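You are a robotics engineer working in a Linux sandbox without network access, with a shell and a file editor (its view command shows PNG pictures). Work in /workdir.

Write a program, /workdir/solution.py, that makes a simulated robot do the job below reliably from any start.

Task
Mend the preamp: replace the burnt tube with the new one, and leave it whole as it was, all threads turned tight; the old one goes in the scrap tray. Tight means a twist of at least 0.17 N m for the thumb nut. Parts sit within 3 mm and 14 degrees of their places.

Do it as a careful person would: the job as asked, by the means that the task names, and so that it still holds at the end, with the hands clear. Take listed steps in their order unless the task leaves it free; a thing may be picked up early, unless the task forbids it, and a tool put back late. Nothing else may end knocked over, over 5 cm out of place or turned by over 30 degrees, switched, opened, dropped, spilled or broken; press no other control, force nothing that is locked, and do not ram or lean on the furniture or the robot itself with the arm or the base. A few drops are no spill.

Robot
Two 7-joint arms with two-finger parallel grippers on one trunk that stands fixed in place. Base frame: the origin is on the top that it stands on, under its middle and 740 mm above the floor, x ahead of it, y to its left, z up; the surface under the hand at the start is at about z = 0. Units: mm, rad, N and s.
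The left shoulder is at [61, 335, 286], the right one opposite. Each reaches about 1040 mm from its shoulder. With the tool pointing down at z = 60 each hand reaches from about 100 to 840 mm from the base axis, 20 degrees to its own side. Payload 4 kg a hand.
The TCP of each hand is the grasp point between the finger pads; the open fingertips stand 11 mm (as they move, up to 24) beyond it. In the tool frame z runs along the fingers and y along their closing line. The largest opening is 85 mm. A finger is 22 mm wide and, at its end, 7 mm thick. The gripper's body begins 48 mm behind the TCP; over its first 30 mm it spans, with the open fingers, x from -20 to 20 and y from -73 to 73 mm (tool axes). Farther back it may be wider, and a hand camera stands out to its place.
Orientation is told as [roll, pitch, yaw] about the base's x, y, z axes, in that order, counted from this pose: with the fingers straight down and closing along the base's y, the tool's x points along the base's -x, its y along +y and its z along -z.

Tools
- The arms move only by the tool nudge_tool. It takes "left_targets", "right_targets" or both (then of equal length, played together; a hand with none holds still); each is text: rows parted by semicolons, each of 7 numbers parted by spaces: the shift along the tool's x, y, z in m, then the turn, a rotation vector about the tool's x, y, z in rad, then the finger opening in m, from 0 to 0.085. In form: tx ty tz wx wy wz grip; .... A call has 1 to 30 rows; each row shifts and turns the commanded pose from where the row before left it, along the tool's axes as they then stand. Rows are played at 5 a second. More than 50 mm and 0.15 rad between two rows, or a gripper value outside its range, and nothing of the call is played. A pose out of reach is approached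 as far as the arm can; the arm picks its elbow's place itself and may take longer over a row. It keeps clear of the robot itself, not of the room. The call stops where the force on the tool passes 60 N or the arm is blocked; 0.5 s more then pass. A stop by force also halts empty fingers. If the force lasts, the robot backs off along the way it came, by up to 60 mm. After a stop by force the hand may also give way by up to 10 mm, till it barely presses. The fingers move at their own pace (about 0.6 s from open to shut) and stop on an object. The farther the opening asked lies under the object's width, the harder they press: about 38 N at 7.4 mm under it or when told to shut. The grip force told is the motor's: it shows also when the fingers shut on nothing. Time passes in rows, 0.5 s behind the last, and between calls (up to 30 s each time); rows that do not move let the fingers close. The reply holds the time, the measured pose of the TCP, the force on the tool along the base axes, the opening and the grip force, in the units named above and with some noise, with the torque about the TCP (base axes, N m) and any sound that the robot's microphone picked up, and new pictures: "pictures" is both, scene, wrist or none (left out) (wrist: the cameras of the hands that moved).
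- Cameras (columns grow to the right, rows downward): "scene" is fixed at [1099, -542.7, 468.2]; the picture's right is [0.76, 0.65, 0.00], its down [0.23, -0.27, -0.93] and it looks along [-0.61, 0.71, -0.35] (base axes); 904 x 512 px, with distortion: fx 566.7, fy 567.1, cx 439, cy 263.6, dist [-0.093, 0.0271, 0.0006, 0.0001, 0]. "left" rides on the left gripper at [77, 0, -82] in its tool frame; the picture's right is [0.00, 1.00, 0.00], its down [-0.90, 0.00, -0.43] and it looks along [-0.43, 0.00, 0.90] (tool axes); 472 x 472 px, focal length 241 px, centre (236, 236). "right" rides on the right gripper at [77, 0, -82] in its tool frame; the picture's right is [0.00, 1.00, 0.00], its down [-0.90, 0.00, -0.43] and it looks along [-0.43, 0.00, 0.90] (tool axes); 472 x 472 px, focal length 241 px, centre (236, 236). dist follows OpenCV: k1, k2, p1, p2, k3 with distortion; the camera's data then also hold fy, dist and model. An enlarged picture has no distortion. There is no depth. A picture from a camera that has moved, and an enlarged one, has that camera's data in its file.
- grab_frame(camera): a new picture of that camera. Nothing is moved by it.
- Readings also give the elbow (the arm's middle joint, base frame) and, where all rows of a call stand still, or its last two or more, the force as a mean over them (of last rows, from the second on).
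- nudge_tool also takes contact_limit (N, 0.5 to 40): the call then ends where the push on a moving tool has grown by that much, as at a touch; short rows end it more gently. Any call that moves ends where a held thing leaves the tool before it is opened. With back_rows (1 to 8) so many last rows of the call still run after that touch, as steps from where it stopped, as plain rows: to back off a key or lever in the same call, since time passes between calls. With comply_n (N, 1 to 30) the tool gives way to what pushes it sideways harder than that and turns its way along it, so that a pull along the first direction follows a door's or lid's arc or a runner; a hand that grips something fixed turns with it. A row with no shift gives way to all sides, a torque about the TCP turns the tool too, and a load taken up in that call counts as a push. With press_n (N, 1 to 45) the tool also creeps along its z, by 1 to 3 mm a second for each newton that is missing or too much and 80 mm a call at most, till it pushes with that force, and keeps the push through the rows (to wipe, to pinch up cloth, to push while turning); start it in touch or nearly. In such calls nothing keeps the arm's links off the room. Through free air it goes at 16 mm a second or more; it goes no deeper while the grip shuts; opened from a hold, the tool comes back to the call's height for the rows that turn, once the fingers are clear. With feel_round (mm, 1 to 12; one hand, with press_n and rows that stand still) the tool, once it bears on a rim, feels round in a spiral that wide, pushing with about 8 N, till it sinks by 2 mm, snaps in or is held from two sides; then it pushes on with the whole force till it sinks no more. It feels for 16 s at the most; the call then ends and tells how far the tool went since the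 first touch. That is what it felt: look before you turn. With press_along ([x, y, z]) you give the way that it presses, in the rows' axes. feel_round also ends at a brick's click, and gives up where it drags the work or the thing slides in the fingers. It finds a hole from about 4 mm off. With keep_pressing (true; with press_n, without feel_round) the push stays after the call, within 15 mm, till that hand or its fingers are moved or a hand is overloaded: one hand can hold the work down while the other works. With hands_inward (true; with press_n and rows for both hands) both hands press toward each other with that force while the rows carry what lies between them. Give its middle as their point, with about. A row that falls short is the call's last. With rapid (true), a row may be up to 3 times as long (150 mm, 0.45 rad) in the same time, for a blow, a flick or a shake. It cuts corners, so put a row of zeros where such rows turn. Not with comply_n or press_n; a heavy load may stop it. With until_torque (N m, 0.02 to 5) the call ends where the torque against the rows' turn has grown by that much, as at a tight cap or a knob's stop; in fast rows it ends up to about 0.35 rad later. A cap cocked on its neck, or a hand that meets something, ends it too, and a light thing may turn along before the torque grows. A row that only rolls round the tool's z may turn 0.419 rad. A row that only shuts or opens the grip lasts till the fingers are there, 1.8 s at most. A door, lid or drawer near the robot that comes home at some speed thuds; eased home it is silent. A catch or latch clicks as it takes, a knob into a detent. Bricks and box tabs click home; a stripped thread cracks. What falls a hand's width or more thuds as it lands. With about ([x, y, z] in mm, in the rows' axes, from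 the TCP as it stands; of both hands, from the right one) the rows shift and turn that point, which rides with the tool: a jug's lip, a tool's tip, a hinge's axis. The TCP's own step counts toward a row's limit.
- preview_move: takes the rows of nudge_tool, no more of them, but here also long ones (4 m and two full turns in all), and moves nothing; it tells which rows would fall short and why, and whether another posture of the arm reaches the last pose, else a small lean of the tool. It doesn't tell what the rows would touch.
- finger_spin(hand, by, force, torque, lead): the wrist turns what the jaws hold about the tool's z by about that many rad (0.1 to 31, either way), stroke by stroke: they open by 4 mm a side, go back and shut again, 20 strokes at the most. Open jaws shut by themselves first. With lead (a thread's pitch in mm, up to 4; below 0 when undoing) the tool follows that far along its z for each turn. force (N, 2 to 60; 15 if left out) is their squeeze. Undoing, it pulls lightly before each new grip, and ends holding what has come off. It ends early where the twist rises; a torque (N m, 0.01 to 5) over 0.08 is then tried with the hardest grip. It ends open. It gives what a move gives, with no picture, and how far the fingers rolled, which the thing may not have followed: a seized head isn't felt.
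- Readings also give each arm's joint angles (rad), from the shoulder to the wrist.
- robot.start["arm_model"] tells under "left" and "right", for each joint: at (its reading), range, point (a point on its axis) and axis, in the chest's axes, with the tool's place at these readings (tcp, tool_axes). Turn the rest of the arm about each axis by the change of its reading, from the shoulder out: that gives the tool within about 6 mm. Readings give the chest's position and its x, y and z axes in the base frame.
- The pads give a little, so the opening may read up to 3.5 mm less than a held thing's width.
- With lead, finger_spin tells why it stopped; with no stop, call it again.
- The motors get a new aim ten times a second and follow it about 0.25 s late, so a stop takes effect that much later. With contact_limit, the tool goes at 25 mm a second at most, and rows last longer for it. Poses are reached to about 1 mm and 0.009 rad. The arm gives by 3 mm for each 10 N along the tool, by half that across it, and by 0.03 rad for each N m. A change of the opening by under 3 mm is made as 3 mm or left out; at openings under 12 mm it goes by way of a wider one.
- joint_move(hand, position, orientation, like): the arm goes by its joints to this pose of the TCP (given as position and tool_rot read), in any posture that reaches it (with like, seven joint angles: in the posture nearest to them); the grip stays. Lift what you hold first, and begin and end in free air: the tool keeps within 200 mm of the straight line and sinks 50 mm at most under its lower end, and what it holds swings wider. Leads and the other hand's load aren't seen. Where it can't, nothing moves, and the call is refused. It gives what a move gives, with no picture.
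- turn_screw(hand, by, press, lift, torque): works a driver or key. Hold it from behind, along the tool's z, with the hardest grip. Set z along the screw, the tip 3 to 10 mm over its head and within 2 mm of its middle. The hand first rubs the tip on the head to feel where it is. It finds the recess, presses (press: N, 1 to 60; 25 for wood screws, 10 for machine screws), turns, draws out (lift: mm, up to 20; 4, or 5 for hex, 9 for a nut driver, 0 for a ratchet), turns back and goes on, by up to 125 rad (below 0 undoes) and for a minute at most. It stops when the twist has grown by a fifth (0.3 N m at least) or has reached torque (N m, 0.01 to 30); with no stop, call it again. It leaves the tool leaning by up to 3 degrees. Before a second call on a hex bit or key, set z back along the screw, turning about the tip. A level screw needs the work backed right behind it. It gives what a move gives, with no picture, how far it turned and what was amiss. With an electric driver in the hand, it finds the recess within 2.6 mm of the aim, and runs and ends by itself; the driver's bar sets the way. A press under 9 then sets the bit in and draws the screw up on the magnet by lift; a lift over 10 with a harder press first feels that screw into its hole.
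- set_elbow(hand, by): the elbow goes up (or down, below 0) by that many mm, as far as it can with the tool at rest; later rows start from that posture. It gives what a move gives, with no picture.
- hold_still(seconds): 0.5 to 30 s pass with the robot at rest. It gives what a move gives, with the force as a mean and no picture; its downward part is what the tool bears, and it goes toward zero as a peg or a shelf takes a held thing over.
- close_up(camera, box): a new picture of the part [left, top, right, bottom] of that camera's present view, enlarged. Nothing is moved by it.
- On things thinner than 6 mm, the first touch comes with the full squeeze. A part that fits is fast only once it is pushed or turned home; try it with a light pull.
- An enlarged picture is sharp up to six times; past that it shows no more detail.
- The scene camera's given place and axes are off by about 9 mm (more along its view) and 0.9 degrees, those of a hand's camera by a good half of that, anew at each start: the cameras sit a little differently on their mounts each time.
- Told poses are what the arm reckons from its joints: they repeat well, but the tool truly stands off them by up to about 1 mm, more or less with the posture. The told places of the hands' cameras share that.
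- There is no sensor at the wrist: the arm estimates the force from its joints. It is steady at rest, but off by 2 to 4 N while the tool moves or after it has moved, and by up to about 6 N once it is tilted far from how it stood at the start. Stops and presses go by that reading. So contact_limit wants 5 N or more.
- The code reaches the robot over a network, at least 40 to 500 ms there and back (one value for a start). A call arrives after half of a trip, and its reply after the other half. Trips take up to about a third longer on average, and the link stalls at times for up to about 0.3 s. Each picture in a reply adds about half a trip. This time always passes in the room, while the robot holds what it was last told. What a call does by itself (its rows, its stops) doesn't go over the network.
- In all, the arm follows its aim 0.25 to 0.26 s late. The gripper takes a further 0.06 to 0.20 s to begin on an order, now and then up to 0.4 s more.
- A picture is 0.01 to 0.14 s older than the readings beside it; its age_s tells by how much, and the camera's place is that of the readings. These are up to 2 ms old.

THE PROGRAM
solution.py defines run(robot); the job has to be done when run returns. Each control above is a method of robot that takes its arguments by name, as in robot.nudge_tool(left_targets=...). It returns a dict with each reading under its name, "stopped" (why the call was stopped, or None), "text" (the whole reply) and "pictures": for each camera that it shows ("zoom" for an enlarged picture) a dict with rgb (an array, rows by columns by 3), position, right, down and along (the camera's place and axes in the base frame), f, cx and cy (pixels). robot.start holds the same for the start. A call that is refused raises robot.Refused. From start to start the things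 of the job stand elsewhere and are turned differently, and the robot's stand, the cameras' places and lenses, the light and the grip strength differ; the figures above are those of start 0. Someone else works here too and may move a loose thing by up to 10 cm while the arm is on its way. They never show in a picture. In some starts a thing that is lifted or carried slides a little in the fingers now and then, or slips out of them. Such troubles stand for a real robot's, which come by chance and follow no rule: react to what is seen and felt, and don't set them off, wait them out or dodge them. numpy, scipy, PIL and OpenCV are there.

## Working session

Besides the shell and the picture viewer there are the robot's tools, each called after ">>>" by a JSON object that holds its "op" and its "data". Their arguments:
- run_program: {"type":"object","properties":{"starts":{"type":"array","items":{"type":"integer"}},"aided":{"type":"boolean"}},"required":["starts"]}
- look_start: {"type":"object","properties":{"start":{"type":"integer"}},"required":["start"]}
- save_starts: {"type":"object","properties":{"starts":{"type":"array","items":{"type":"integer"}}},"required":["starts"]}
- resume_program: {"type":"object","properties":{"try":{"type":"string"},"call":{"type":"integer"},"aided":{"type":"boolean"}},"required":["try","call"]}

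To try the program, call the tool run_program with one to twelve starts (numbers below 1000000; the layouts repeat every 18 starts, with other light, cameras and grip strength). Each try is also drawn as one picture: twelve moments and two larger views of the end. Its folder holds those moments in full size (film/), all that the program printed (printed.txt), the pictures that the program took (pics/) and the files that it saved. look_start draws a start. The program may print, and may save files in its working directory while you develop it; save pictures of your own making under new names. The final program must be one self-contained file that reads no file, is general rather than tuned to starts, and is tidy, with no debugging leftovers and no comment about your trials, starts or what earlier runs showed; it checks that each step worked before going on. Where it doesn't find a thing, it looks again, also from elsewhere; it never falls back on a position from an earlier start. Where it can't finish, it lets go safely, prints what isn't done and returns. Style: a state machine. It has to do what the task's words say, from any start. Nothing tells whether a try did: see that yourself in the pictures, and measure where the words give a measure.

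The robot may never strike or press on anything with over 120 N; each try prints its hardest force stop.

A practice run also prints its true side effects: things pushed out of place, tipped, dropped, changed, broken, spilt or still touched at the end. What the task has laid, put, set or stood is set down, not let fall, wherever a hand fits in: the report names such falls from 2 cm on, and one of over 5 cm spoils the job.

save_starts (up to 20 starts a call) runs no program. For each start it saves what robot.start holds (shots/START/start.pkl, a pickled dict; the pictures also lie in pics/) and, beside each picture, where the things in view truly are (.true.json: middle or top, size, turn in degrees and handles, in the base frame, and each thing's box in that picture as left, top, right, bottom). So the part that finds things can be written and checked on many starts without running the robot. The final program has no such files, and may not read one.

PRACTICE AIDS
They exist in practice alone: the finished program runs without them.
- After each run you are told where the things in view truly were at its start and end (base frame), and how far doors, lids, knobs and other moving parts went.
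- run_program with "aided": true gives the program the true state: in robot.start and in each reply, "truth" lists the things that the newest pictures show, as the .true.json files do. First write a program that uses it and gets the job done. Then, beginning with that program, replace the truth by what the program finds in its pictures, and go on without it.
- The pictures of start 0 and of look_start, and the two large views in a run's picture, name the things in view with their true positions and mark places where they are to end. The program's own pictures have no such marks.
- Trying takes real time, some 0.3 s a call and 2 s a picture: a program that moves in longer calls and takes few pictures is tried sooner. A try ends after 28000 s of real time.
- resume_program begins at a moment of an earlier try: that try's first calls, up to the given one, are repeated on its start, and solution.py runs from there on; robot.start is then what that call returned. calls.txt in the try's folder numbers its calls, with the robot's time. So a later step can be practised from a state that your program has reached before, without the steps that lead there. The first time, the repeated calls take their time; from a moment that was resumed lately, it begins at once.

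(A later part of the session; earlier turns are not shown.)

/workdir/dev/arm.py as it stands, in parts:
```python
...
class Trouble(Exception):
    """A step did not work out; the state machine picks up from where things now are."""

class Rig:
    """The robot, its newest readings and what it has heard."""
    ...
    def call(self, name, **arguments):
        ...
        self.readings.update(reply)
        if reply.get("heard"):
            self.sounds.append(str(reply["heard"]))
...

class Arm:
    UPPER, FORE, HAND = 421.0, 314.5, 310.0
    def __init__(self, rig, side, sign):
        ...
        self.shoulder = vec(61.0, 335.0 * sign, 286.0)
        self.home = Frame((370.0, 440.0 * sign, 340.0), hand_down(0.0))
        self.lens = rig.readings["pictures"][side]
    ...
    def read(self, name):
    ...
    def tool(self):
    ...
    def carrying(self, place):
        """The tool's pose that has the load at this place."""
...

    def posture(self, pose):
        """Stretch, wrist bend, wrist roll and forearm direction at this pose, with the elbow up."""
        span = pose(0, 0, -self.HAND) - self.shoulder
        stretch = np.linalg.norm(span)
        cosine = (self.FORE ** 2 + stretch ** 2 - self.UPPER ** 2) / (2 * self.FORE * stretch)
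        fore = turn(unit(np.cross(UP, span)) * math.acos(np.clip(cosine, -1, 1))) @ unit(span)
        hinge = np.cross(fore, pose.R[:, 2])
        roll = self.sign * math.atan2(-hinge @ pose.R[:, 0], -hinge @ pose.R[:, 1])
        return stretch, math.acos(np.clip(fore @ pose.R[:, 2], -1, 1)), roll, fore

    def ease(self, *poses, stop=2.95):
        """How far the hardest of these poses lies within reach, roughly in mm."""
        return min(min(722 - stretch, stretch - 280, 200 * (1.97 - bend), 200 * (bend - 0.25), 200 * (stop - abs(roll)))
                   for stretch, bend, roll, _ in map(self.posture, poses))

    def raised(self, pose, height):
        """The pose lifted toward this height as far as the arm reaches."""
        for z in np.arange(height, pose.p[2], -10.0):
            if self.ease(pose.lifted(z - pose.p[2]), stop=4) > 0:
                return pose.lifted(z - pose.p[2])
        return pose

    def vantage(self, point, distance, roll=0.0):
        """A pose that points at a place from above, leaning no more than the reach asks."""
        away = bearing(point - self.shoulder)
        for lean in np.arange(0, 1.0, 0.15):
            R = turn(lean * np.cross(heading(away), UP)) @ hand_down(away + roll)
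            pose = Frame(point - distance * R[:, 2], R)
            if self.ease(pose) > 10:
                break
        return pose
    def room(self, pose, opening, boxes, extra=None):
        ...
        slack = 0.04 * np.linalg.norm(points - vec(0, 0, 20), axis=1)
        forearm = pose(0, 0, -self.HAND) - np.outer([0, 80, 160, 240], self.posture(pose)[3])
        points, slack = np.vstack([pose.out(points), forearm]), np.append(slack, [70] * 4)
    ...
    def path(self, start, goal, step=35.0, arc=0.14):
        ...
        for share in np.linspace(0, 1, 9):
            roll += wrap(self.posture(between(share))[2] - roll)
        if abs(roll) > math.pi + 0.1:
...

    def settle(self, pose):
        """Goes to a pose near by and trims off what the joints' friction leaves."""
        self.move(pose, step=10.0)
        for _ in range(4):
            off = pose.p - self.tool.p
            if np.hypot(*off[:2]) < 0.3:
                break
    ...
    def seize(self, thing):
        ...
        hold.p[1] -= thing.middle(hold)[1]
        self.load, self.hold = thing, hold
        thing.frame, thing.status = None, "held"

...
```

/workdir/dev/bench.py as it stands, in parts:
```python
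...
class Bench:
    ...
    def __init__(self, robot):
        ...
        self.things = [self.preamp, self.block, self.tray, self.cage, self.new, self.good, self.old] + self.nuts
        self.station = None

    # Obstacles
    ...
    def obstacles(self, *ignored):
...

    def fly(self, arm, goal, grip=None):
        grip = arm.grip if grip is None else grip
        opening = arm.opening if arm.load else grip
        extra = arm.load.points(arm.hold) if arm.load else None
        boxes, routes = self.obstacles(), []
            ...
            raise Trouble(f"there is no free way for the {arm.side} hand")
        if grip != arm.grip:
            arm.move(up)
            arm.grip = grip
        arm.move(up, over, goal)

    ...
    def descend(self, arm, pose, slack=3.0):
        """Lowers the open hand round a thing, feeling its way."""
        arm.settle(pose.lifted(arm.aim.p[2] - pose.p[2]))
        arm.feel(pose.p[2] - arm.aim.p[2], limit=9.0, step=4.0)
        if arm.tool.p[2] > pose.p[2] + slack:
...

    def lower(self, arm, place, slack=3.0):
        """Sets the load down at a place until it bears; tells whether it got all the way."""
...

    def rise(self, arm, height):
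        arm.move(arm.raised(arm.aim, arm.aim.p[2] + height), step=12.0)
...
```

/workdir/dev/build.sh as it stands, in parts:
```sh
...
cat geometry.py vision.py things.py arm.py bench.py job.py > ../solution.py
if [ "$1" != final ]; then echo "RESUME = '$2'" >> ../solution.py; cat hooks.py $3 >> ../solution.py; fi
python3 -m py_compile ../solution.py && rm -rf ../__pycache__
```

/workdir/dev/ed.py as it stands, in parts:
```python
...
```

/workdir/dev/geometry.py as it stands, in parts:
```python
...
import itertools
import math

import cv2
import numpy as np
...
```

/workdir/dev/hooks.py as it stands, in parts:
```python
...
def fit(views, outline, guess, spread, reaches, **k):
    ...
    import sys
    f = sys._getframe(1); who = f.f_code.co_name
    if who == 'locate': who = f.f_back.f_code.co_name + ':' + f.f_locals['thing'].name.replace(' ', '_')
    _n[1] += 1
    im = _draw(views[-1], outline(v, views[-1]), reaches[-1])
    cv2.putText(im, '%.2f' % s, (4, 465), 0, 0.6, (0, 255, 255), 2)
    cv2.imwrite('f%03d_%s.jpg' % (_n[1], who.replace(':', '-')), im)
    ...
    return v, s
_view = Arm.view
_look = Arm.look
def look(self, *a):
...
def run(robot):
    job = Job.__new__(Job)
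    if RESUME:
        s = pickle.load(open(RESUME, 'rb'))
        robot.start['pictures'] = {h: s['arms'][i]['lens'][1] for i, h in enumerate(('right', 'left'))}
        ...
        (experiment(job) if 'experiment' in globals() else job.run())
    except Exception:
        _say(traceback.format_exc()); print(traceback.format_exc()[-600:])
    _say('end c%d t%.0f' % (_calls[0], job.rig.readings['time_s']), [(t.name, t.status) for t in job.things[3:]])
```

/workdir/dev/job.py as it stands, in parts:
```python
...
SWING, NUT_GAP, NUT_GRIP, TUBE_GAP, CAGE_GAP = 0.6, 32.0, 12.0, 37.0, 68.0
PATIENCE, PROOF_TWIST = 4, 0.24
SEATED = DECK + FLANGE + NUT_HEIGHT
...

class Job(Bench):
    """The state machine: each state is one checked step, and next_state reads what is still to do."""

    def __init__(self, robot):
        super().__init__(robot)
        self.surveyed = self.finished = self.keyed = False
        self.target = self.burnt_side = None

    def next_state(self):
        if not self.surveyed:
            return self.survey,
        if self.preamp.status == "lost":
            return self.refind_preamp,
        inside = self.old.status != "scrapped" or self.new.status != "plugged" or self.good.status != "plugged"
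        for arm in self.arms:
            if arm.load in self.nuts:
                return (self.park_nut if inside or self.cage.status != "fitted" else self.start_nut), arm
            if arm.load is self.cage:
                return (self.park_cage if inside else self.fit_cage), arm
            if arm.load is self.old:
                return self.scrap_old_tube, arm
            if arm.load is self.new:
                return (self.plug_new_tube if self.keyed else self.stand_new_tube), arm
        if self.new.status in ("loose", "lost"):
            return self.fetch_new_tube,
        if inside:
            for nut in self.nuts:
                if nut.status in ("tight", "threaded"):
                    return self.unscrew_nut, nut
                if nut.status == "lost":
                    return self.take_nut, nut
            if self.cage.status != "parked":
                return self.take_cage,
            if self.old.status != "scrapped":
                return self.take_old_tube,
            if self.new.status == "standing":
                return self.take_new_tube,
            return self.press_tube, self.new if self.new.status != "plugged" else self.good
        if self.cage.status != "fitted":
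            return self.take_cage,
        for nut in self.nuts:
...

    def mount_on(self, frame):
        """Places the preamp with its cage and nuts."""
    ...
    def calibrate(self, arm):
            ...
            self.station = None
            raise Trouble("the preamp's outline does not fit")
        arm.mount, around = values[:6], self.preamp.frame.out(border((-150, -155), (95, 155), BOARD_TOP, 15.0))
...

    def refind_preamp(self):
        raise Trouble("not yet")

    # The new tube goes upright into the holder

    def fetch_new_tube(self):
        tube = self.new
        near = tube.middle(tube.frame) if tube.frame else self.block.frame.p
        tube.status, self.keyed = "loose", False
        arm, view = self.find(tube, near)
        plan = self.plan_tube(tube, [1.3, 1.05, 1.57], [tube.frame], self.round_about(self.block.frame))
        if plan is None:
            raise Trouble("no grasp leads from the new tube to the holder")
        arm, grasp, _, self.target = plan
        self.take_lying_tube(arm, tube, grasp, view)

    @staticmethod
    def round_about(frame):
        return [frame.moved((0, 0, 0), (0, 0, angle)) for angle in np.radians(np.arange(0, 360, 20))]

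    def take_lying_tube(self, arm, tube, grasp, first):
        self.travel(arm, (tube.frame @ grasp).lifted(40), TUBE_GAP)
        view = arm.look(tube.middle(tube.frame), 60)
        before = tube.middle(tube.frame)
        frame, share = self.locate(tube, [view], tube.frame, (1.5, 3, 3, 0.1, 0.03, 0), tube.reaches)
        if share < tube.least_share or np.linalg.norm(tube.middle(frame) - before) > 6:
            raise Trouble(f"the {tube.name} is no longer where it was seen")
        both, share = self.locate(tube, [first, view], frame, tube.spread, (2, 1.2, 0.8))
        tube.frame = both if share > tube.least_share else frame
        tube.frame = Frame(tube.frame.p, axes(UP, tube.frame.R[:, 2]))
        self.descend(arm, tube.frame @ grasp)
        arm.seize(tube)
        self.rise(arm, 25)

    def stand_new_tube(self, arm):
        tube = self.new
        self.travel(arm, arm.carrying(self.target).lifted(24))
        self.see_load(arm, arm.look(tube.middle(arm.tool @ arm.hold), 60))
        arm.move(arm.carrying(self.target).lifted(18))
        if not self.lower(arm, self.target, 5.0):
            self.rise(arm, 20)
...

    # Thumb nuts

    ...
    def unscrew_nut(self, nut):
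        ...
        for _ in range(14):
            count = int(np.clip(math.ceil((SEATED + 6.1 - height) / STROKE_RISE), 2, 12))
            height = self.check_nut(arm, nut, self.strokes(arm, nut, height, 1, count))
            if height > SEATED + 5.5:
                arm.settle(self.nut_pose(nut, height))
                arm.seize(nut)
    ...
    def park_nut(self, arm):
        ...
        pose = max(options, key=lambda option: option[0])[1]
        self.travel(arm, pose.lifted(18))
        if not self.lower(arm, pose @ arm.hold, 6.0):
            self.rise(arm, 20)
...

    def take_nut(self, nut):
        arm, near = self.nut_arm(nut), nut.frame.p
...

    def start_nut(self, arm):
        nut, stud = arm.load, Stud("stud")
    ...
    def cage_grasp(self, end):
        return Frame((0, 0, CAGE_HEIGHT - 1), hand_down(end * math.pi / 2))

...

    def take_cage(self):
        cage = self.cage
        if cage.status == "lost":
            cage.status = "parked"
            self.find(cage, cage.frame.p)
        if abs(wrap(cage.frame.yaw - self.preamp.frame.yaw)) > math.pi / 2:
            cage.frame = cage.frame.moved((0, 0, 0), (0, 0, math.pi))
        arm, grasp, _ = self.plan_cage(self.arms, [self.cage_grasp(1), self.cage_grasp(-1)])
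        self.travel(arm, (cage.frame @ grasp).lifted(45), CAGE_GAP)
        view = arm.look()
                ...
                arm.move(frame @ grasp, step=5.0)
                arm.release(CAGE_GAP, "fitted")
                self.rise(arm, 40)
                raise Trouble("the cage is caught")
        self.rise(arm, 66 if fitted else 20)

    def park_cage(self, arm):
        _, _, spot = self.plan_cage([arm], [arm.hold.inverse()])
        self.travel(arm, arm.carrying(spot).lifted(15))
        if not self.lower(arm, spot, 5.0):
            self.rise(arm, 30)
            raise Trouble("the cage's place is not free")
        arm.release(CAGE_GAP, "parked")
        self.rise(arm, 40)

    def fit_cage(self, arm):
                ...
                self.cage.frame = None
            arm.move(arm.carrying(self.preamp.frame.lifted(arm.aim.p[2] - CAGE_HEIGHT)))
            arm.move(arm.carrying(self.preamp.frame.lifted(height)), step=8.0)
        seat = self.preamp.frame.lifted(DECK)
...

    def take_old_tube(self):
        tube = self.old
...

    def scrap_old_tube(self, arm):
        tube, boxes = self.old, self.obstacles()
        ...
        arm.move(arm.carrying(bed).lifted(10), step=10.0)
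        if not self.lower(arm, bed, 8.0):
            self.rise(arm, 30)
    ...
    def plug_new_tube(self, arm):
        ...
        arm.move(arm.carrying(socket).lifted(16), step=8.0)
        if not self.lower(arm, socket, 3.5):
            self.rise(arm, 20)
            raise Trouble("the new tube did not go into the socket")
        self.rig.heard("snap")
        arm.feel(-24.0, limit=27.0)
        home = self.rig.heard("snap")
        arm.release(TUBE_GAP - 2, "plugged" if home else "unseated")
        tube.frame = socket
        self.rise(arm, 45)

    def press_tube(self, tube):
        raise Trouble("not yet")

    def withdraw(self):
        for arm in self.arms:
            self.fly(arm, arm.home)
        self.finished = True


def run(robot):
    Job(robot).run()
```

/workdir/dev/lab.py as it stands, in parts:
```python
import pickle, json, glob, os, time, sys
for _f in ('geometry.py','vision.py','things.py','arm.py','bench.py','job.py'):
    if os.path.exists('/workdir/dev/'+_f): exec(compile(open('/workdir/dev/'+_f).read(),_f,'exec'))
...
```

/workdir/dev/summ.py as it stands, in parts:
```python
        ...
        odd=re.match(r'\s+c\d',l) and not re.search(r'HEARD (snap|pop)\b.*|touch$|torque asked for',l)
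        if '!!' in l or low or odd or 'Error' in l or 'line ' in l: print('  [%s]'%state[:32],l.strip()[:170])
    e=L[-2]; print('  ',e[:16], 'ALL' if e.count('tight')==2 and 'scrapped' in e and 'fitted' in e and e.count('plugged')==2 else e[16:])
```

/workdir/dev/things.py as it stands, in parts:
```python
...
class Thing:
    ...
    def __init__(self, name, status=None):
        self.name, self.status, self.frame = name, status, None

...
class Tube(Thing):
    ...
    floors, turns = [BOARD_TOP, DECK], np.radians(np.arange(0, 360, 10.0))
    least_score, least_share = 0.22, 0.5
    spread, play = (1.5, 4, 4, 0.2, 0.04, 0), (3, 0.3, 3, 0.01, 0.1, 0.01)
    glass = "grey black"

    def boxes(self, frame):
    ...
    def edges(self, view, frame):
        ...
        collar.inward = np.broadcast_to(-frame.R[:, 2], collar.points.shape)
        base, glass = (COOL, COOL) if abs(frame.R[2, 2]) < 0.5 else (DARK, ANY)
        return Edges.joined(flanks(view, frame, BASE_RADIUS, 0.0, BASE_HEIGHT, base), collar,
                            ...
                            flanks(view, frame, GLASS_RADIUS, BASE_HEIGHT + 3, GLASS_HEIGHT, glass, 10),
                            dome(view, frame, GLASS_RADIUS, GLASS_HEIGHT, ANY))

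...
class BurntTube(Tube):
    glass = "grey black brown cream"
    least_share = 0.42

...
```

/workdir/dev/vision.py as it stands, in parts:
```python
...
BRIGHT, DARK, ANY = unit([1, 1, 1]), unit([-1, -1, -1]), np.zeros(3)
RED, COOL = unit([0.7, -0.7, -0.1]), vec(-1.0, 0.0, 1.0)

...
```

```bash
cd /workdir/dev; python3 - <<'E'
from ed import *
sub('vision.py',"vec(-1.0, 0.0, 1.0)","vec(-2.0, 0.0, 2.0)")
sub('things.py',"base, glass = (COOL, COOL) if abs(frame.R[2, 2]) < 0.5 else (DARK, ANY)","base, glass, cap = (COOL, COOL, self.cap) if abs(frame.R[2, 2]) < 0.5 else (DARK, ANY, ANY)")
sub('things.py',"dome(view, frame, GLASS_RADIUS, GLASS_HEIGHT, ANY))","dome(view, frame, GLASS_RADIUS, GLASS_HEIGHT, cap))")
sub('things.py','''    glass = "grey black"
''','''    reaches, glass, cap = (6, 4, 2.5, 1.5, 1.3), "grey black", DARK
''')
sub('things.py','''    glass = "grey black brown cream"
    least_share = 0.42''','''    glass, cap, least_share = "grey black brown cream", ANY, 0.45''')
sub('things.py',"least_score, least_share = 0.22, 0.5","least_score, least_share = 0.22, 0.53")
sub('things.py',"""        self.name, self.status, self.frame = name, status, None""","""        self.name, self.status, self.frame, self.taken_from = name, status, None, None""")
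# arm
between('arm.py','        if reply.get("heard"):','class Arm','''        self.sounds += re.findall("pop|snap", str(reply.get("heard", "")))
        return reply

    def listen(self):
        """The pops and snaps of tubes leaving and taking their sockets since it was last asked."""
        sounds, self.sounds = self.sounds, []
        return sounds


''')
sub('geometry.py',"import math\n","import math\nimport re\n")
sub('arm.py',"self.home = Frame((370.0, 440.0 * sign, 340.0), hand_down(0.0))","self.home = Frame((520.0, 490.0 * sign, 350.0), hand_down(0.0))")
between('arm.py','    def posture(','    def vantage','''    def posture(self, pose):
        """Stretch, wrist bend, wrist roll and the directions of upper arm and forearm, with the elbow up."""
        span = pose(0, 0, -self.HAND) - self.shoulder
        stretch = np.linalg.norm(span)
        cosine = (self.FORE ** 2 + stretch ** 2 - self.UPPER ** 2) / (2 * self.FORE * stretch)
        fore = turn(unit(np.cross(UP, span)) * math.acos(np.clip(cosine, -1, 1))) @ unit(span)
        hinge = np.cross(fore, pose.R[:, 2])
        roll = self.sign * math.atan2(-hinge @ pose.R[:, 0], -hinge @ pose.R[:, 1])
        lean = (span - self.FORE * fore) @ heading(bearing(span)) / self.UPPER
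        return Posture(stretch, math.acos(np.clip(fore @ pose.R[:, 2], -1, 1)), roll, lean, fore)

    def ease(self, *poses, passing=False):
        """How far the hardest of these poses lies within reach, roughly in mm.

        A pose to work at also keeps off the wrist's stop and off an upright upper arm.
        """
        margins = []
        for stretch, bend, roll, lean, _ in map(self.posture, poses):
            margins += [722 - stretch, stretch - 280, 200 * (1.97 - bend), 200 * (bend - 0.25)]
            margins += [] if passing else [200 * (2.95 - abs(roll)), 200 * (lean - 0.1)]
        return min(margins)

    def raised(self, pose, height):
        """The pose lifted toward this height as far as the arm reaches."""
        for z in np.arange(height, pose.p[2], -10.0):
            if self.ease(pose.lifted(z - pose.p[2]), passing=True) > 0:
                return pose.lifted(z - pose.p[2])
        return pose

''')
sub('arm.py','class Rig:','Posture = collections.namedtuple("Posture", "stretch bend roll lean forearm")\n\n\nclass Rig:')
sub('arm.py','"""Stretch, wrist bend, wrist roll and the directions of upper arm and forearm, with the elbow up."""','"""How the arm stands at this pose with its elbow up."""')
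sub('arm.py',"self.posture(pose)[3])","self.posture(pose).forearm)")
sub('arm.py',"self.posture(between(share))[2]","self.posture(between(share)).roll")
sub('bench.py',"stop=4","passing=True")
sub('arm.py','''    def settle(self, pose):
        """Goes to a pose near by and trims off what the joints' friction leaves."""
        self.move(pose, step=10.0)
        for _ in range(4):
            off = pose.p - self.tool.p
            if np.hypot(*off[:2]) < 0.3:''','''    def contorted(self):
        """Whether the shoulder has swung into a posture that would soon meet a stop."""
        swing, lean, twist = self.read("joint angles")[:3]
        return lean < 0 or max(abs(swing), abs(twist)) > 1.75

    def unwind(self):
        """Rises clear of everything and goes home by the joints, into the plain elbow-up posture."""
        self.aim = self.tool
        self.play(self.line(self.raised(self.aim, 400.0)) + self.rest(1))
        self.rig.call("joint_move", hand=self.side, position=self.home.lifted(50).p.tolist(),
                      orientation=[0.0, 0.0, math.pi], like=[-0.33, 0.6, 0.0, 0.9, 0.0, 1.6, 0.33])
        self.aim = self.tool
        self.move(self.home)

    def settle(self, pose, tolerance=0.4):
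        """Goes to a pose near by and trims off what the joints' friction leaves."""
        self.move(pose, step=10.0)
        for _ in range(4):
            off = pose.p - self.tool.p
            if np.hypot(*off[:2]) < tolerance:''')
sub('arm.py','''        self.load, self.hold = thing, hold
        thing.frame, thing.status = None, "held"''','''        self.load, self.hold = thing, hold
        thing.taken_from, thing.frame, thing.status = thing.frame, None, "held"''')
sub('bench.py','''    def fly(self, arm, goal, grip=None):
        grip =''','''    def fly(self, arm, goal, grip=None):
        if arm.contorted() and not arm.load:
            arm.unwind()
        grip =''')
sub('bench.py','''        if grip != arm.grip:
            arm.move(up)
            arm.grip = grip
        arm.move(up, over, goal)''','''        if grip != arm.grip and up is not arm.aim:
            arm.move(up)
        arm.grip = grip
        arm.move(up, over, goal)''')
sub('bench.py','''        arm.settle(pose.lifted(arm.aim.p[2] - pose.p[2]))
        arm.feel(pose.p[2] - arm.aim.p[2], limit=9.0''','''        arm.settle(pose.lifted(arm.aim.p[2] - pose.p[2]), 0.5)
        arm.feel(pose.p[2] - arm.aim.p[2], limit=9.0''')
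between('bench.py','    def lower(','    def rise','''    def lower(self, arm, place, slack=3.0, tolerance=0.4):
        """Sets the load down at a place until it bears; tells whether it got all the way."""
        pose = arm.carrying(place)
        arm.settle(pose.lifted(arm.aim.p[2] - pose.p[2]), tolerance)
        arm.feel(pose.p[2] - 6 - arm.aim.p[2])
        return arm.tool.p[2] < pose.p[2] + slack

''')

# job
between('job.py','class Job(Bench):','    def mount_on','''class Job(Bench):
    """The state machine: each state is one checked step, and next_state reads what is still to do."""

    def __init__(self, robot):
        super().__init__(robot)
        self.surveyed = self.inspected = self.keyed = False
        self.target = self.burnt_side = None

    def next_state(self):
        if not self.surveyed:
            return self.survey,
        if "pop" in self.rig.listen():
            for tube in (self.new, self.good):
                tube.status = "unseated" if tube.status == "plugged" else tube.status
        inside = self.old.status == "plugged" or self.new.status != "plugged" or self.good.status != "plugged"
        if self.preamp.status == "lost":
            return self.refind_preamp,
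        for arm in self.arms:
            if arm.load in self.nuts:
                return (self.park_nut if inside or self.cage.status != "fitted" else self.start_nut), arm
            if arm.load is self.cage:
                return (self.park_cage if inside else self.fit_cage), arm
            if arm.load is self.old:
                return self.scrap_old_tube, arm
            if arm.load is self.new:
                return (self.plug_new_tube if self.keyed else self.set_down_new_tube), arm
        for thing, state in zip([self.cage, self.new, self.old] + self.nuts,
                                [self.refind_cage] + [self.refind_tube] * 2 + [self.refind_nut] * 2):
            if thing.status == "lost":
                return state, thing
        if self.old.status == "loose":
            return self.fetch_old_tube,
        if self.new.status == "loose":
            return self.fetch_new_tube,
        if inside:
            for nut in self.nuts:
                if nut.status in ("tight", "threaded"):
                    return self.unscrew_nut, nut
            if self.cage.status == "fitted":
                return self.take_cage,
            if self.old.status == "plugged":
                return self.pull_old_tube,
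            if self.new.status == "standing":
                return self.take_new_tube,
            return self.press_tube, self.new if self.new.status == "unseated" else self.good
        if self.cage.status == "parked":
            return self.take_cage,
        for nut in self.nuts:
            if nut.status != "tight":
                return (self.screw_nut if nut.status == "threaded" else self.take_nut), nut
        return None if self.inspected else (self.inspect,)

    def attempt(self, state, *arguments):
        """Runs one state and tells whether it worked."""
        try:
            state(*arguments)
            return True
        except (Trouble, self.rig.robot.Refused) as trouble:
            print(f"{state.__name__}: {trouble}")
            for arm in self.arms:
                arm.aim = arm.tool if np.linalg.norm(arm.aim.p - arm.tool.p) > 4 else arm.aim
            return False

    def run(self):
        setbacks = collections.Counter()
        for _ in range(MOST_STEPS):
            step = self.next_state()
            if step is None or setbacks[step] > PATIENCE:
                break
            setbacks[step] += not self.attempt(*step)
        for arm in sorted(self.arms, key=lambda arm: not arm.load):
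            if arm.load and not self.attempt(self.put_away, arm) and arm.load:
                self.attempt(self.let_go, arm)
            self.attempt(self.fly, arm, arm.home) or self.attempt(arm.unwind)
        self.report()

    def report(self):
        wanted = {self.old: "scrapped", self.new: "plugged", self.good: "plugged", self.cage: "fitted",
                  self.nuts[0]: "tight", self.nuts[1]: "tight"}
        left = [f"the {thing.name} is {thing.status}, not {status}" for thing, status in wanted.items()
                if thing.status != status]
        if not left and not self.inspected:
            left.append("the last look at the work failed")
        print("Not done: " + "; ".join(left) + "." if left else "The preamp is mended.")

    # Getting to know the bench

    def survey(self):
        views = [arm.view(arm.lens) for arm in self.arms]
        for arm in self.arms:
            arm.unwind()
        self.station = None
        for arm in self.arms + [None]:
            frame, score = search(views, self.preamp.pattern(0), vec(500, 0, 0), 350, 10, self.preamp.turns)[0]
            if score > 0.4 and self.first_sight or arm is None:
                break
            self.travel(arm, Frame((470, 120 * arm.sign, 400), hand_down(-0.6 * arm.sign)), 85.0)
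            views.append(arm.look())
        self.first_sight = False
        self.mount_on(frame)
        self.station = frame
        views = [view for arm in self.arms[::-1] for view in self.calibrate(arm)]
        self.station = self.preamp.frame
        for thing, side in ((self.block, -1), (self.tray, 1)):
            near = self.station(0, 205 * side, 20)
            if not any(self.recognise(thing, view, near, 110) for view in views[::-1]):
                self.find(thing, near)
        self.surveyed = True

''')
sub('job.py',"self.target = self.burnt_side = None","self.first_sight, self.target, self.burnt_side = True, None, None")
sub('job.py',"PATIENCE, PROOF_TWIST = 4, 0.24","PATIENCE, MOST_STEPS, PROOF_TWIST = 4, 120, 0.24")
sub('job.py',"""            self.station = None
            raise Trouble("the preamp's outline""","""            raise Trouble("the preamp's outline""")
between('job.py','    def refind_preamp','    # Thumb nuts','''    def refind_preamp(self):
        """Looks for the preamp from above, with a free hand, when a close look has missed it."""
        middle = self.preamp.frame(-30, 0, DECK)
        arm = min(self.arms, key=lambda arm: (arm.load is not None, np.linalg.norm(middle - arm.shoulder)))
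        self.hover(arm, middle, 260)
        view = arm.look()
        guess, _ = search([view], self.preamp.pattern(0), middle, 160, 8, self.preamp.turns)[0]
        frame, share = self.locate(self.preamp, [view], guess, (10, 10, 0, 0, 0, 0.06), (16, 12, 8, 5, 3, 1.5, 1))
        if share < 0.45:
            raise Trouble("the preamp is not to be seen")
        self.shift_preamp(frame)
        self.preamp.status = None

    def inspect(self):
        """A last look at the burnt tube in the tray and at the cage and nuts on the preamp."""
        self.find(self.tray, self.tray.frame.p)
        self.refind_tube(self.old)
        for nut in self.nuts:
            arm = self.nut_arm(nut)
            self.travel(arm, self.nut_pose(nut, SEATED + 22), NUT_GAP + 4)
            self.see_preamp(arm.look(), (8, 5, 3, 1.5))
            if self.see_nut_on_stud(arm, nut, SEATED, 1.5) > SEATED + 1.5:
                nut.status = "threaded"
                return
        self.inspected = self.old.status == "scrapped"

    # Giving up

    def put_away(self, arm):
        if arm.load in self.nuts:
            self.park_nut(arm)
        elif arm.load is self.cage:
            self.park_cage(arm)
        elif abs((arm.aim @ arm.hold).R[2, 2]) > 0.9 and arm.load is self.new:
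            self.target = level(*self.block.frame.p, (arm.aim @ arm.hold).yaw)
            self.set_down_new_tube(arm)
        else:
            self.let_go(arm)

    def let_go(self, arm):
        """Lowers the load until it bears on something, and opens the hand there."""
        arm.feel(20 - arm.aim.p[2], step=4.0)
        arm.release(arm.load.width + 10, "loose")
        self.rise(arm, 50)

    # Lying tubes

    @staticmethod
    def round_about(frame):
        return [frame.moved((0, 0, 0), (0, 0, angle)) for angle in np.radians(np.arange(0, 360, 20))]

    def free_beds(self, tube):
        """Places on the board where a tube can lie with room all round it."""
        beds = [lying(*self.station(u, v, BOARD_TOP + BASE_RADIUS), self.station.yaw + k * math.pi / 2)
                for u, v in ((110, -190), (-95, -195), (115, -90), (115, 20), (115, 130)) for k in range(4)]
        return [bed for bed in beds if min(box.distance(tube.points(bed)).min() for box in self.boxes(tube)) > 22]

    def fetch_new_tube(self):
        """Picks up the lying tube so as to stand it in the holder, or failing that to lay it more handily."""
        tube, self.keyed = self.new, False
        view = self.find(tube, tube.middle(tube.frame) if tube.frame else self.block.frame.p)
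        plan = (self.plan_tube(tube, [1.3, 1.05, 1.57], [tube.frame], self.round_about(self.block.frame))
                or self.plan_tube(tube, [1.57, 1.3, 1.85, 1.05], [tube.frame], self.free_beds(tube)))
        if plan is None:
            raise Trouble("the fingers find no room round the new tube")
        arm, grasp, _, self.target = plan
        self.take_lying_tube(arm, tube, grasp, view)

    def fetch_old_tube(self):
        tube = self.old
        view = self.find(tube, tube.middle(tube.frame))
        plan = self.plan_tube(tube, [1.57, 1.3, 1.85, 1.05], [tube.frame], self.tray_beds())
        if plan is None:
            raise Trouble("the fingers find no room round the burnt tube")
        self.take_lying_tube(plan[0], tube, plan[1], view)

    def take_lying_tube(self, arm, tube, grasp, first):
        before = tube.middle(tube.frame)
        self.travel(arm, (tube.frame @ grasp).lifted(40), TUBE_GAP + 10)
        view = arm.look(before, 60)
        frame, share = self.locate(tube, [view], tube.frame, tube.spread, tube.reaches)
        if share < tube.least_share or np.linalg.norm(tube.middle(frame) - before) > 6:
            raise Trouble(f"the {tube.name} is no longer where it was seen")
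        both, share = self.locate(tube, [first, view], frame, (4, 4, 4, 0.1, 0.1, 0), (2.5, 1.5, 1.3))
        tube.frame = both if share > tube.least_share else frame
        tube.frame = Frame(tube.frame.p, axes(UP, tube.frame.R[:, 2]))
        arm.grip = TUBE_GAP
        self.descend(arm, tube.frame @ grasp)
        arm.seize(tube)
        self.rise(arm, 12)

    def set_down_new_tube(self, arm):
        tube, upright = self.new, self.target.R[2, 2] > 0.5
        self.travel(arm, arm.carrying(self.target).lifted(30))
        self.see_load(arm, arm.look(tube.middle(arm.tool @ arm.hold), 65))
        arm.move(arm.carrying(self.target).lifted(18 if upright else 8), step=10.0)
        if not self.lower(arm, self.target, 6.0, 0.8):
            self.rise(arm, 20)
            raise Trouble("the new tube did not get down onto its place")
        arm.release(TUBE_GAP + 5, "standing" if upright else "loose")
        self.rise(arm, 70)

    def refind_tube(self, tube):
        """Finds out whether a tube that has left the fingers stands in its socket or the holder, or lies."""
        near = tube.middle(tube.frame)
        seats = [(self.block.frame, "standing")] if tube is self.new else []
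        if self.burnt_side and (tube is self.old) == (self.old.status != "scrapped" and self.new.status != "plugged"):
            seats.append((self.preamp.socket(self.burnt_side), "unseated" if tube is self.new else "plugged"))
        self.clear_hands()
        for seat, status in seats:
            if np.hypot(*(seat.p - near)[:2]) < 40:
                arm = self.nearest_arm(seat.p)
                self.hover(arm, tube.middle(seat), 95, aside=30)
                view = arm.look(tube.middle(seat), 60)
                frame, share = self.best_fit(tube, view, [seat, seat.lifted(10)], (3, 3, 3, 0.05, 0.05, 0))
                if share > tube.least_share:
                    tube.frame, tube.status = frame, status
                    return
        self.find(tube, near)
        in_tray = (abs(self.tray.frame.into(tube.middle(tube.frame))) < (55, 40, 25)).all()
        tube.status = "scrapped" if in_tray and tube is self.old else "loose"

    def clear_hands(self):
        """Draws a hand that has lost its load straight up out of the way."""
        for arm in self.arms:
            if arm.aim.p[2] < 260:
                self.rise(arm, 45)

''')
sub('job.py','''            count = int(np.clip(math.ceil((SEATED + 6.1 - height) / STROKE_RISE), 2, 12))
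            height = self.check_nut(arm, nut, self.strokes(arm, nut, height, 1, count))
            if height > SEATED + 5.5:
                arm.settle(self.nut_pose(nut, height))''','''            count = int(np.clip(math.ceil((SEATED + 5.8 - height) / STROKE_RISE), 3, 12))
            height = self.check_nut(arm, nut, self.strokes(arm, nut, height, 1, count))
            if height > SEATED + 4.5:
                arm.settle(self.nut_pose(nut, height), 0.6)''')
sub('job.py','''        self.travel(arm, pose.lifted(18))
        if not self.lower(arm, pose @ arm.hold, 6.0):''','''        self.travel(arm, pose.lifted(18))
        if not self.lower(arm, pose @ arm.hold, 9.0, 1.0):''')
between('job.py','    def take_nut(','    def start_nut','''    def refind_nut(self, nut):
        """Finds out whether a nut that has left the fingers sits on its stud or lies elsewhere."""
        self.clear_hands()
        if np.hypot(*(self.preamp.stud(nut.side).p - nut.frame.p)[:2]) < 12:
            arm = self.nut_arm(nut)
            self.travel(arm, self.nut_pose(nut, SEATED + 30), NUT_GAP + 4)
            if self.attempt(self.see_nut_on_stud, arm, nut, SEATED + 6, 1.5):
                nut.status = "threaded"
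                return
        self.find(nut, nut.frame.p)
        nut.status = "parked"

    def take_nut(self, nut):
        arm, boxes, stud = self.nut_arm(nut), self.obstacles(nut), self.nut_pose(nut, SEATED)
        pose = max(self.nut_grasps(nut.frame.p), key=lambda pose: min(
            self.margin(arm, pose.lifted(1), NUT_GAP, boxes), 15) - abs(wrap(pose.yaw - stud.yaw)))
        self.travel(arm, pose.lifted(25), NUT_GAP + 8)
        frame, share = self.best_fit(nut, arm.look(nut.frame.p, 30), nut.variants(nut.frame), nut.spread)
        if share < nut.least_share:
            nut.status = "lost"
            raise Trouble(f"the {nut.name} is no longer where it was seen")
        nut.frame, arm.grip = level(*frame.p, pose.yaw), NUT_GAP
        self.descend(arm, Frame(nut.frame.p + NUT_GRIP * UP, pose.R))
        arm.seize(nut)
        self.rise(arm, 10)

''')
sub('job.py',"Frame((0, 0, CAGE_HEIGHT - 1), hand_down","Frame((0, 0, CAGE_HEIGHT - 10), hand_down")
sub('job.py','''        if cage.status == "lost":
            cage.status = "parked"
            self.find(cage, cage.frame.p)
''','')
sub('job.py','''    def take_cage(self):''','''    def refind_cage(self, cage):
        self.clear_hands()
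        self.find(cage, cage.frame.p)
        on_studs = np.linalg.norm(cage.frame.p - self.preamp.frame.lifted(DECK).p) < 4
        square = abs(math.sin(cage.frame.yaw - self.preamp.frame.yaw)) < 0.04
        cage.status = "fitted" if on_studs and square else "parked"

    def take_cage(self):''')
sub('job.py',"(cage.frame @ grasp).lifted(45), CAGE_GAP)","(cage.frame @ grasp).lifted(54), CAGE_GAP)")
sub('job.py','''        self.rise(arm, 66 if fitted else 20)
''','''        self.rise(arm, 40 if fitted else 20)
        self.see_load(arm, arm.look())
''')
sub('job.py','''        self.travel(arm, arm.carrying(spot).lifted(15))
        if not self.lower(arm, spot, 5.0):''','''        self.travel(arm, arm.carrying(spot).lifted(25))
        self.see_load(arm, arm.look())
        arm.move(arm.carrying(spot).lifted(8), step=10.0)
        if not self.lower(arm, spot, 5.0, 1.5):''')
sub('job.py',"""        arm.release(CAGE_GAP, "parked")
        self.rise(arm, 40)""","""        arm.release(CAGE_GAP, "parked")
        self.rise(arm, 50)""")
sub('job.py',"""            arm.move(arm.carrying(self.preamp.frame.lifted(arm.aim.p[2] - CAGE_HEIGHT)))
""","""            arm.move(arm.carrying(self.preamp.frame.lifted((arm.aim @ arm.hold).p[2])))
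""")
sub('job.py',"""                arm.release(CAGE_GAP, "fitted")
                self.rise(arm, 40)
                return""","""                arm.release(CAGE_GAP, "fitted")
                self.rise(arm, 50)
                return""")
between('job.py','    def take_old_tube','    def scrap_old_tube','''    def pull_old_tube(self):
        tube = self.old
        self.tell_tubes_apart()
        self.find(self.tray, self.tray.frame.p)
        plan = self.plan_tube(tube, [0.87, 1.05, 0.7], self.round_about(tube.frame), self.tray_beds())
        if plan is None:
            raise Trouble("no grasp leads from the burnt tube to the tray")
        arm, grasp, source, _ = plan
        self.travel(arm, (source @ grasp).lifted(45), TUBE_GAP)
        frame, share = self.locate(tube, [arm.look(tube.middle(source), 65)], source, (2, 2, 1, 0, 0, 0), tube.reaches)
        if share < 0.3:
            raise Trouble("the burnt tube is not where it was seen")
        tube.frame = frame
        self.descend(arm, frame @ grasp)
        arm.seize(tube)
        try:
            arm.move(arm.aim.lifted(22), step=3.0)
        finally:
            self.rig.sounds = self.rig.listen()[1:]

''')
sub('job.py',"if not self.lower(arm, bed, 8.0):","if not self.lower(arm, bed, 8.0, 1.5):")
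between('job.py','''        if not self.lower(arm, socket, 3.5):''','def run(robot)','''        if not self.lower(arm, socket, 3.5):
            self.rise(arm, 20)
            raise Trouble("the new tube did not go into the socket")
        arm.feel(-24.0, limit=27.0)
        arm.release(TUBE_GAP - 2, "plugged" if "snap" in self.rig.sounds else "unseated")
        tube.frame = socket
        self.rise(arm, 45)

    def press_tube(self, tube):
        """Pushes a tube that is in its socket home with the shut fingertips."""
        middle = self.preamp.frame(0, 0, 120)
        arm = self.nearest_arm(middle)
        self.hover(arm, middle, 110)
        self.see_preamp(arm.look())
        tube.frame = self.preamp.socket(self.burnt_side if tube is self.new else -self.burnt_side)
        pose = Frame(tube.frame(0, 0, TUBE_HEIGHT + finger_length(0)), hand_down(bearing(middle - arm.shoulder)))
        self.travel(arm, pose.lifted(18), 0.0)
        arm.settle(pose.lifted(14))
        arm.feel(-20.0)
        inside = abs(arm.tool.p[2] - pose.p[2]) < 4
        if inside:
            arm.feel(-24.0, limit=25.0)
        self.rise(arm, 30)
        if not inside:
            tube.status = "lost" if tube is self.new else tube.status
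            raise Trouble(f"the {tube.name} does not sit in its socket")
        tube.status = "plugged"


''')
s=open('hooks.py').read()
s=s.replace("    except Exception:\n","    except Exception:\n").replace("if RESUME:\n        s =","if RESUME:\n        s =")
s=s.replace("""        f = sys._getframe(1); who = f.f_code.co_name""","")
s=s.replace("""    if who == 'locate': who = f.f_back.f_code.co_name + ':' + f.f_locals['thing'].name.replace(' ', '_')
""","""    if who == 'locate':
        if f.f_back.f_code.co_name == 'best_fit': return v, s
        who = f.f_back.f_code.co_name + ':' + f.f_locals['thing'].name.replace(' ', '_')
""")
s=s.replace("_view = Arm.view\n","""_best = Bench.best_fit
def best_fit(self, thing, view, guesses, spread, about=None):
    import sys
    frame, s = _best(self, thing, view, guesses, spread, about)
    who = sys._getframe(1).f_code.co_name + ':' + thing.name.replace(' ', '_'); _n[1] += 1
    im = _draw(view, thing.edges(view, frame).behind(view, self.boxes(thing)), thing.reaches[-1])
    cv2.putText(im, '%.2f' % s, (4, 465), 0, 0.6, (0, 255, 255), 2)
    cv2.imwrite('f%03d_%s.jpg' % (_n[1], who.replace(':', '-')), im)
    a = about or guesses[0]; d = a.into(thing.middle(frame)) - a.into(thing.middle(guesses[0]))
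    _say('   fit%03d v%03d %s %.2f' % (_n[1], getattr(view, 'n', -1), who, s), d, np.degrees(a.R.T @ rotvec(frame.R @ guesses[0].R.T)), 'SLID' if about and np.linalg.norm(d) > 4 else '')
    return frame, s
Bench.best_fit = best_fit
""")
open('hooks.py','w').write(s)
sub('summ.py',"'!!' in l or","'!!' in l or 'SLID' in l or")
E
./build.sh dev "" p0.py; cat > t2.py <<'E'
exec(open('/workdir/dev/lab.py').read())
v,b=vload('027_start20',10); b.__class__=Job
print(b.recognise(b.new,v,vec(522,-169,24)), b.new.frame.p)
t=b.new; beds=b.free_beds(t); print(len(beds))
p=b.plan_tube(t,[1.57,1.3,1.85,1.05],[t.frame],beds); print(p and (p[0].side,p[1].p,p[1].R,p[3].p))
a=b.arms[0]; print(a.posture(a.home),a.posture(a.home.lifted(50)),a.ease(a.home.lifted(50)))
E
python3 t2.py
```

```text
True [ 521.36 -140.95   23.98]
16
('right', array([13.09,  0.  , 11.63]), array([[-0.27,  0.  , -0.96],
       [ 0.  ,  1.  ,  0.  ],
       [ 0.96,  0.  , -0.27]]), array([ 666.01, -208.79,   24.3 ]))
Posture(stretch=np.float64(612.0310449642241), bend=1.535558488977989, roll=0.32566698345874107, lean=np.float64(0.40418026350285535), forearm=array([ 0.95, -0.32, -0.04])) Posture(stretch=np.float64(643.8027648278625), bend=1.698229067381838, roll=0.3256669834587411, lean=np.float64(0.40977386743240796), forearm=array([ 0.94, -0.32,  0.13])) 54.35418652363238
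```

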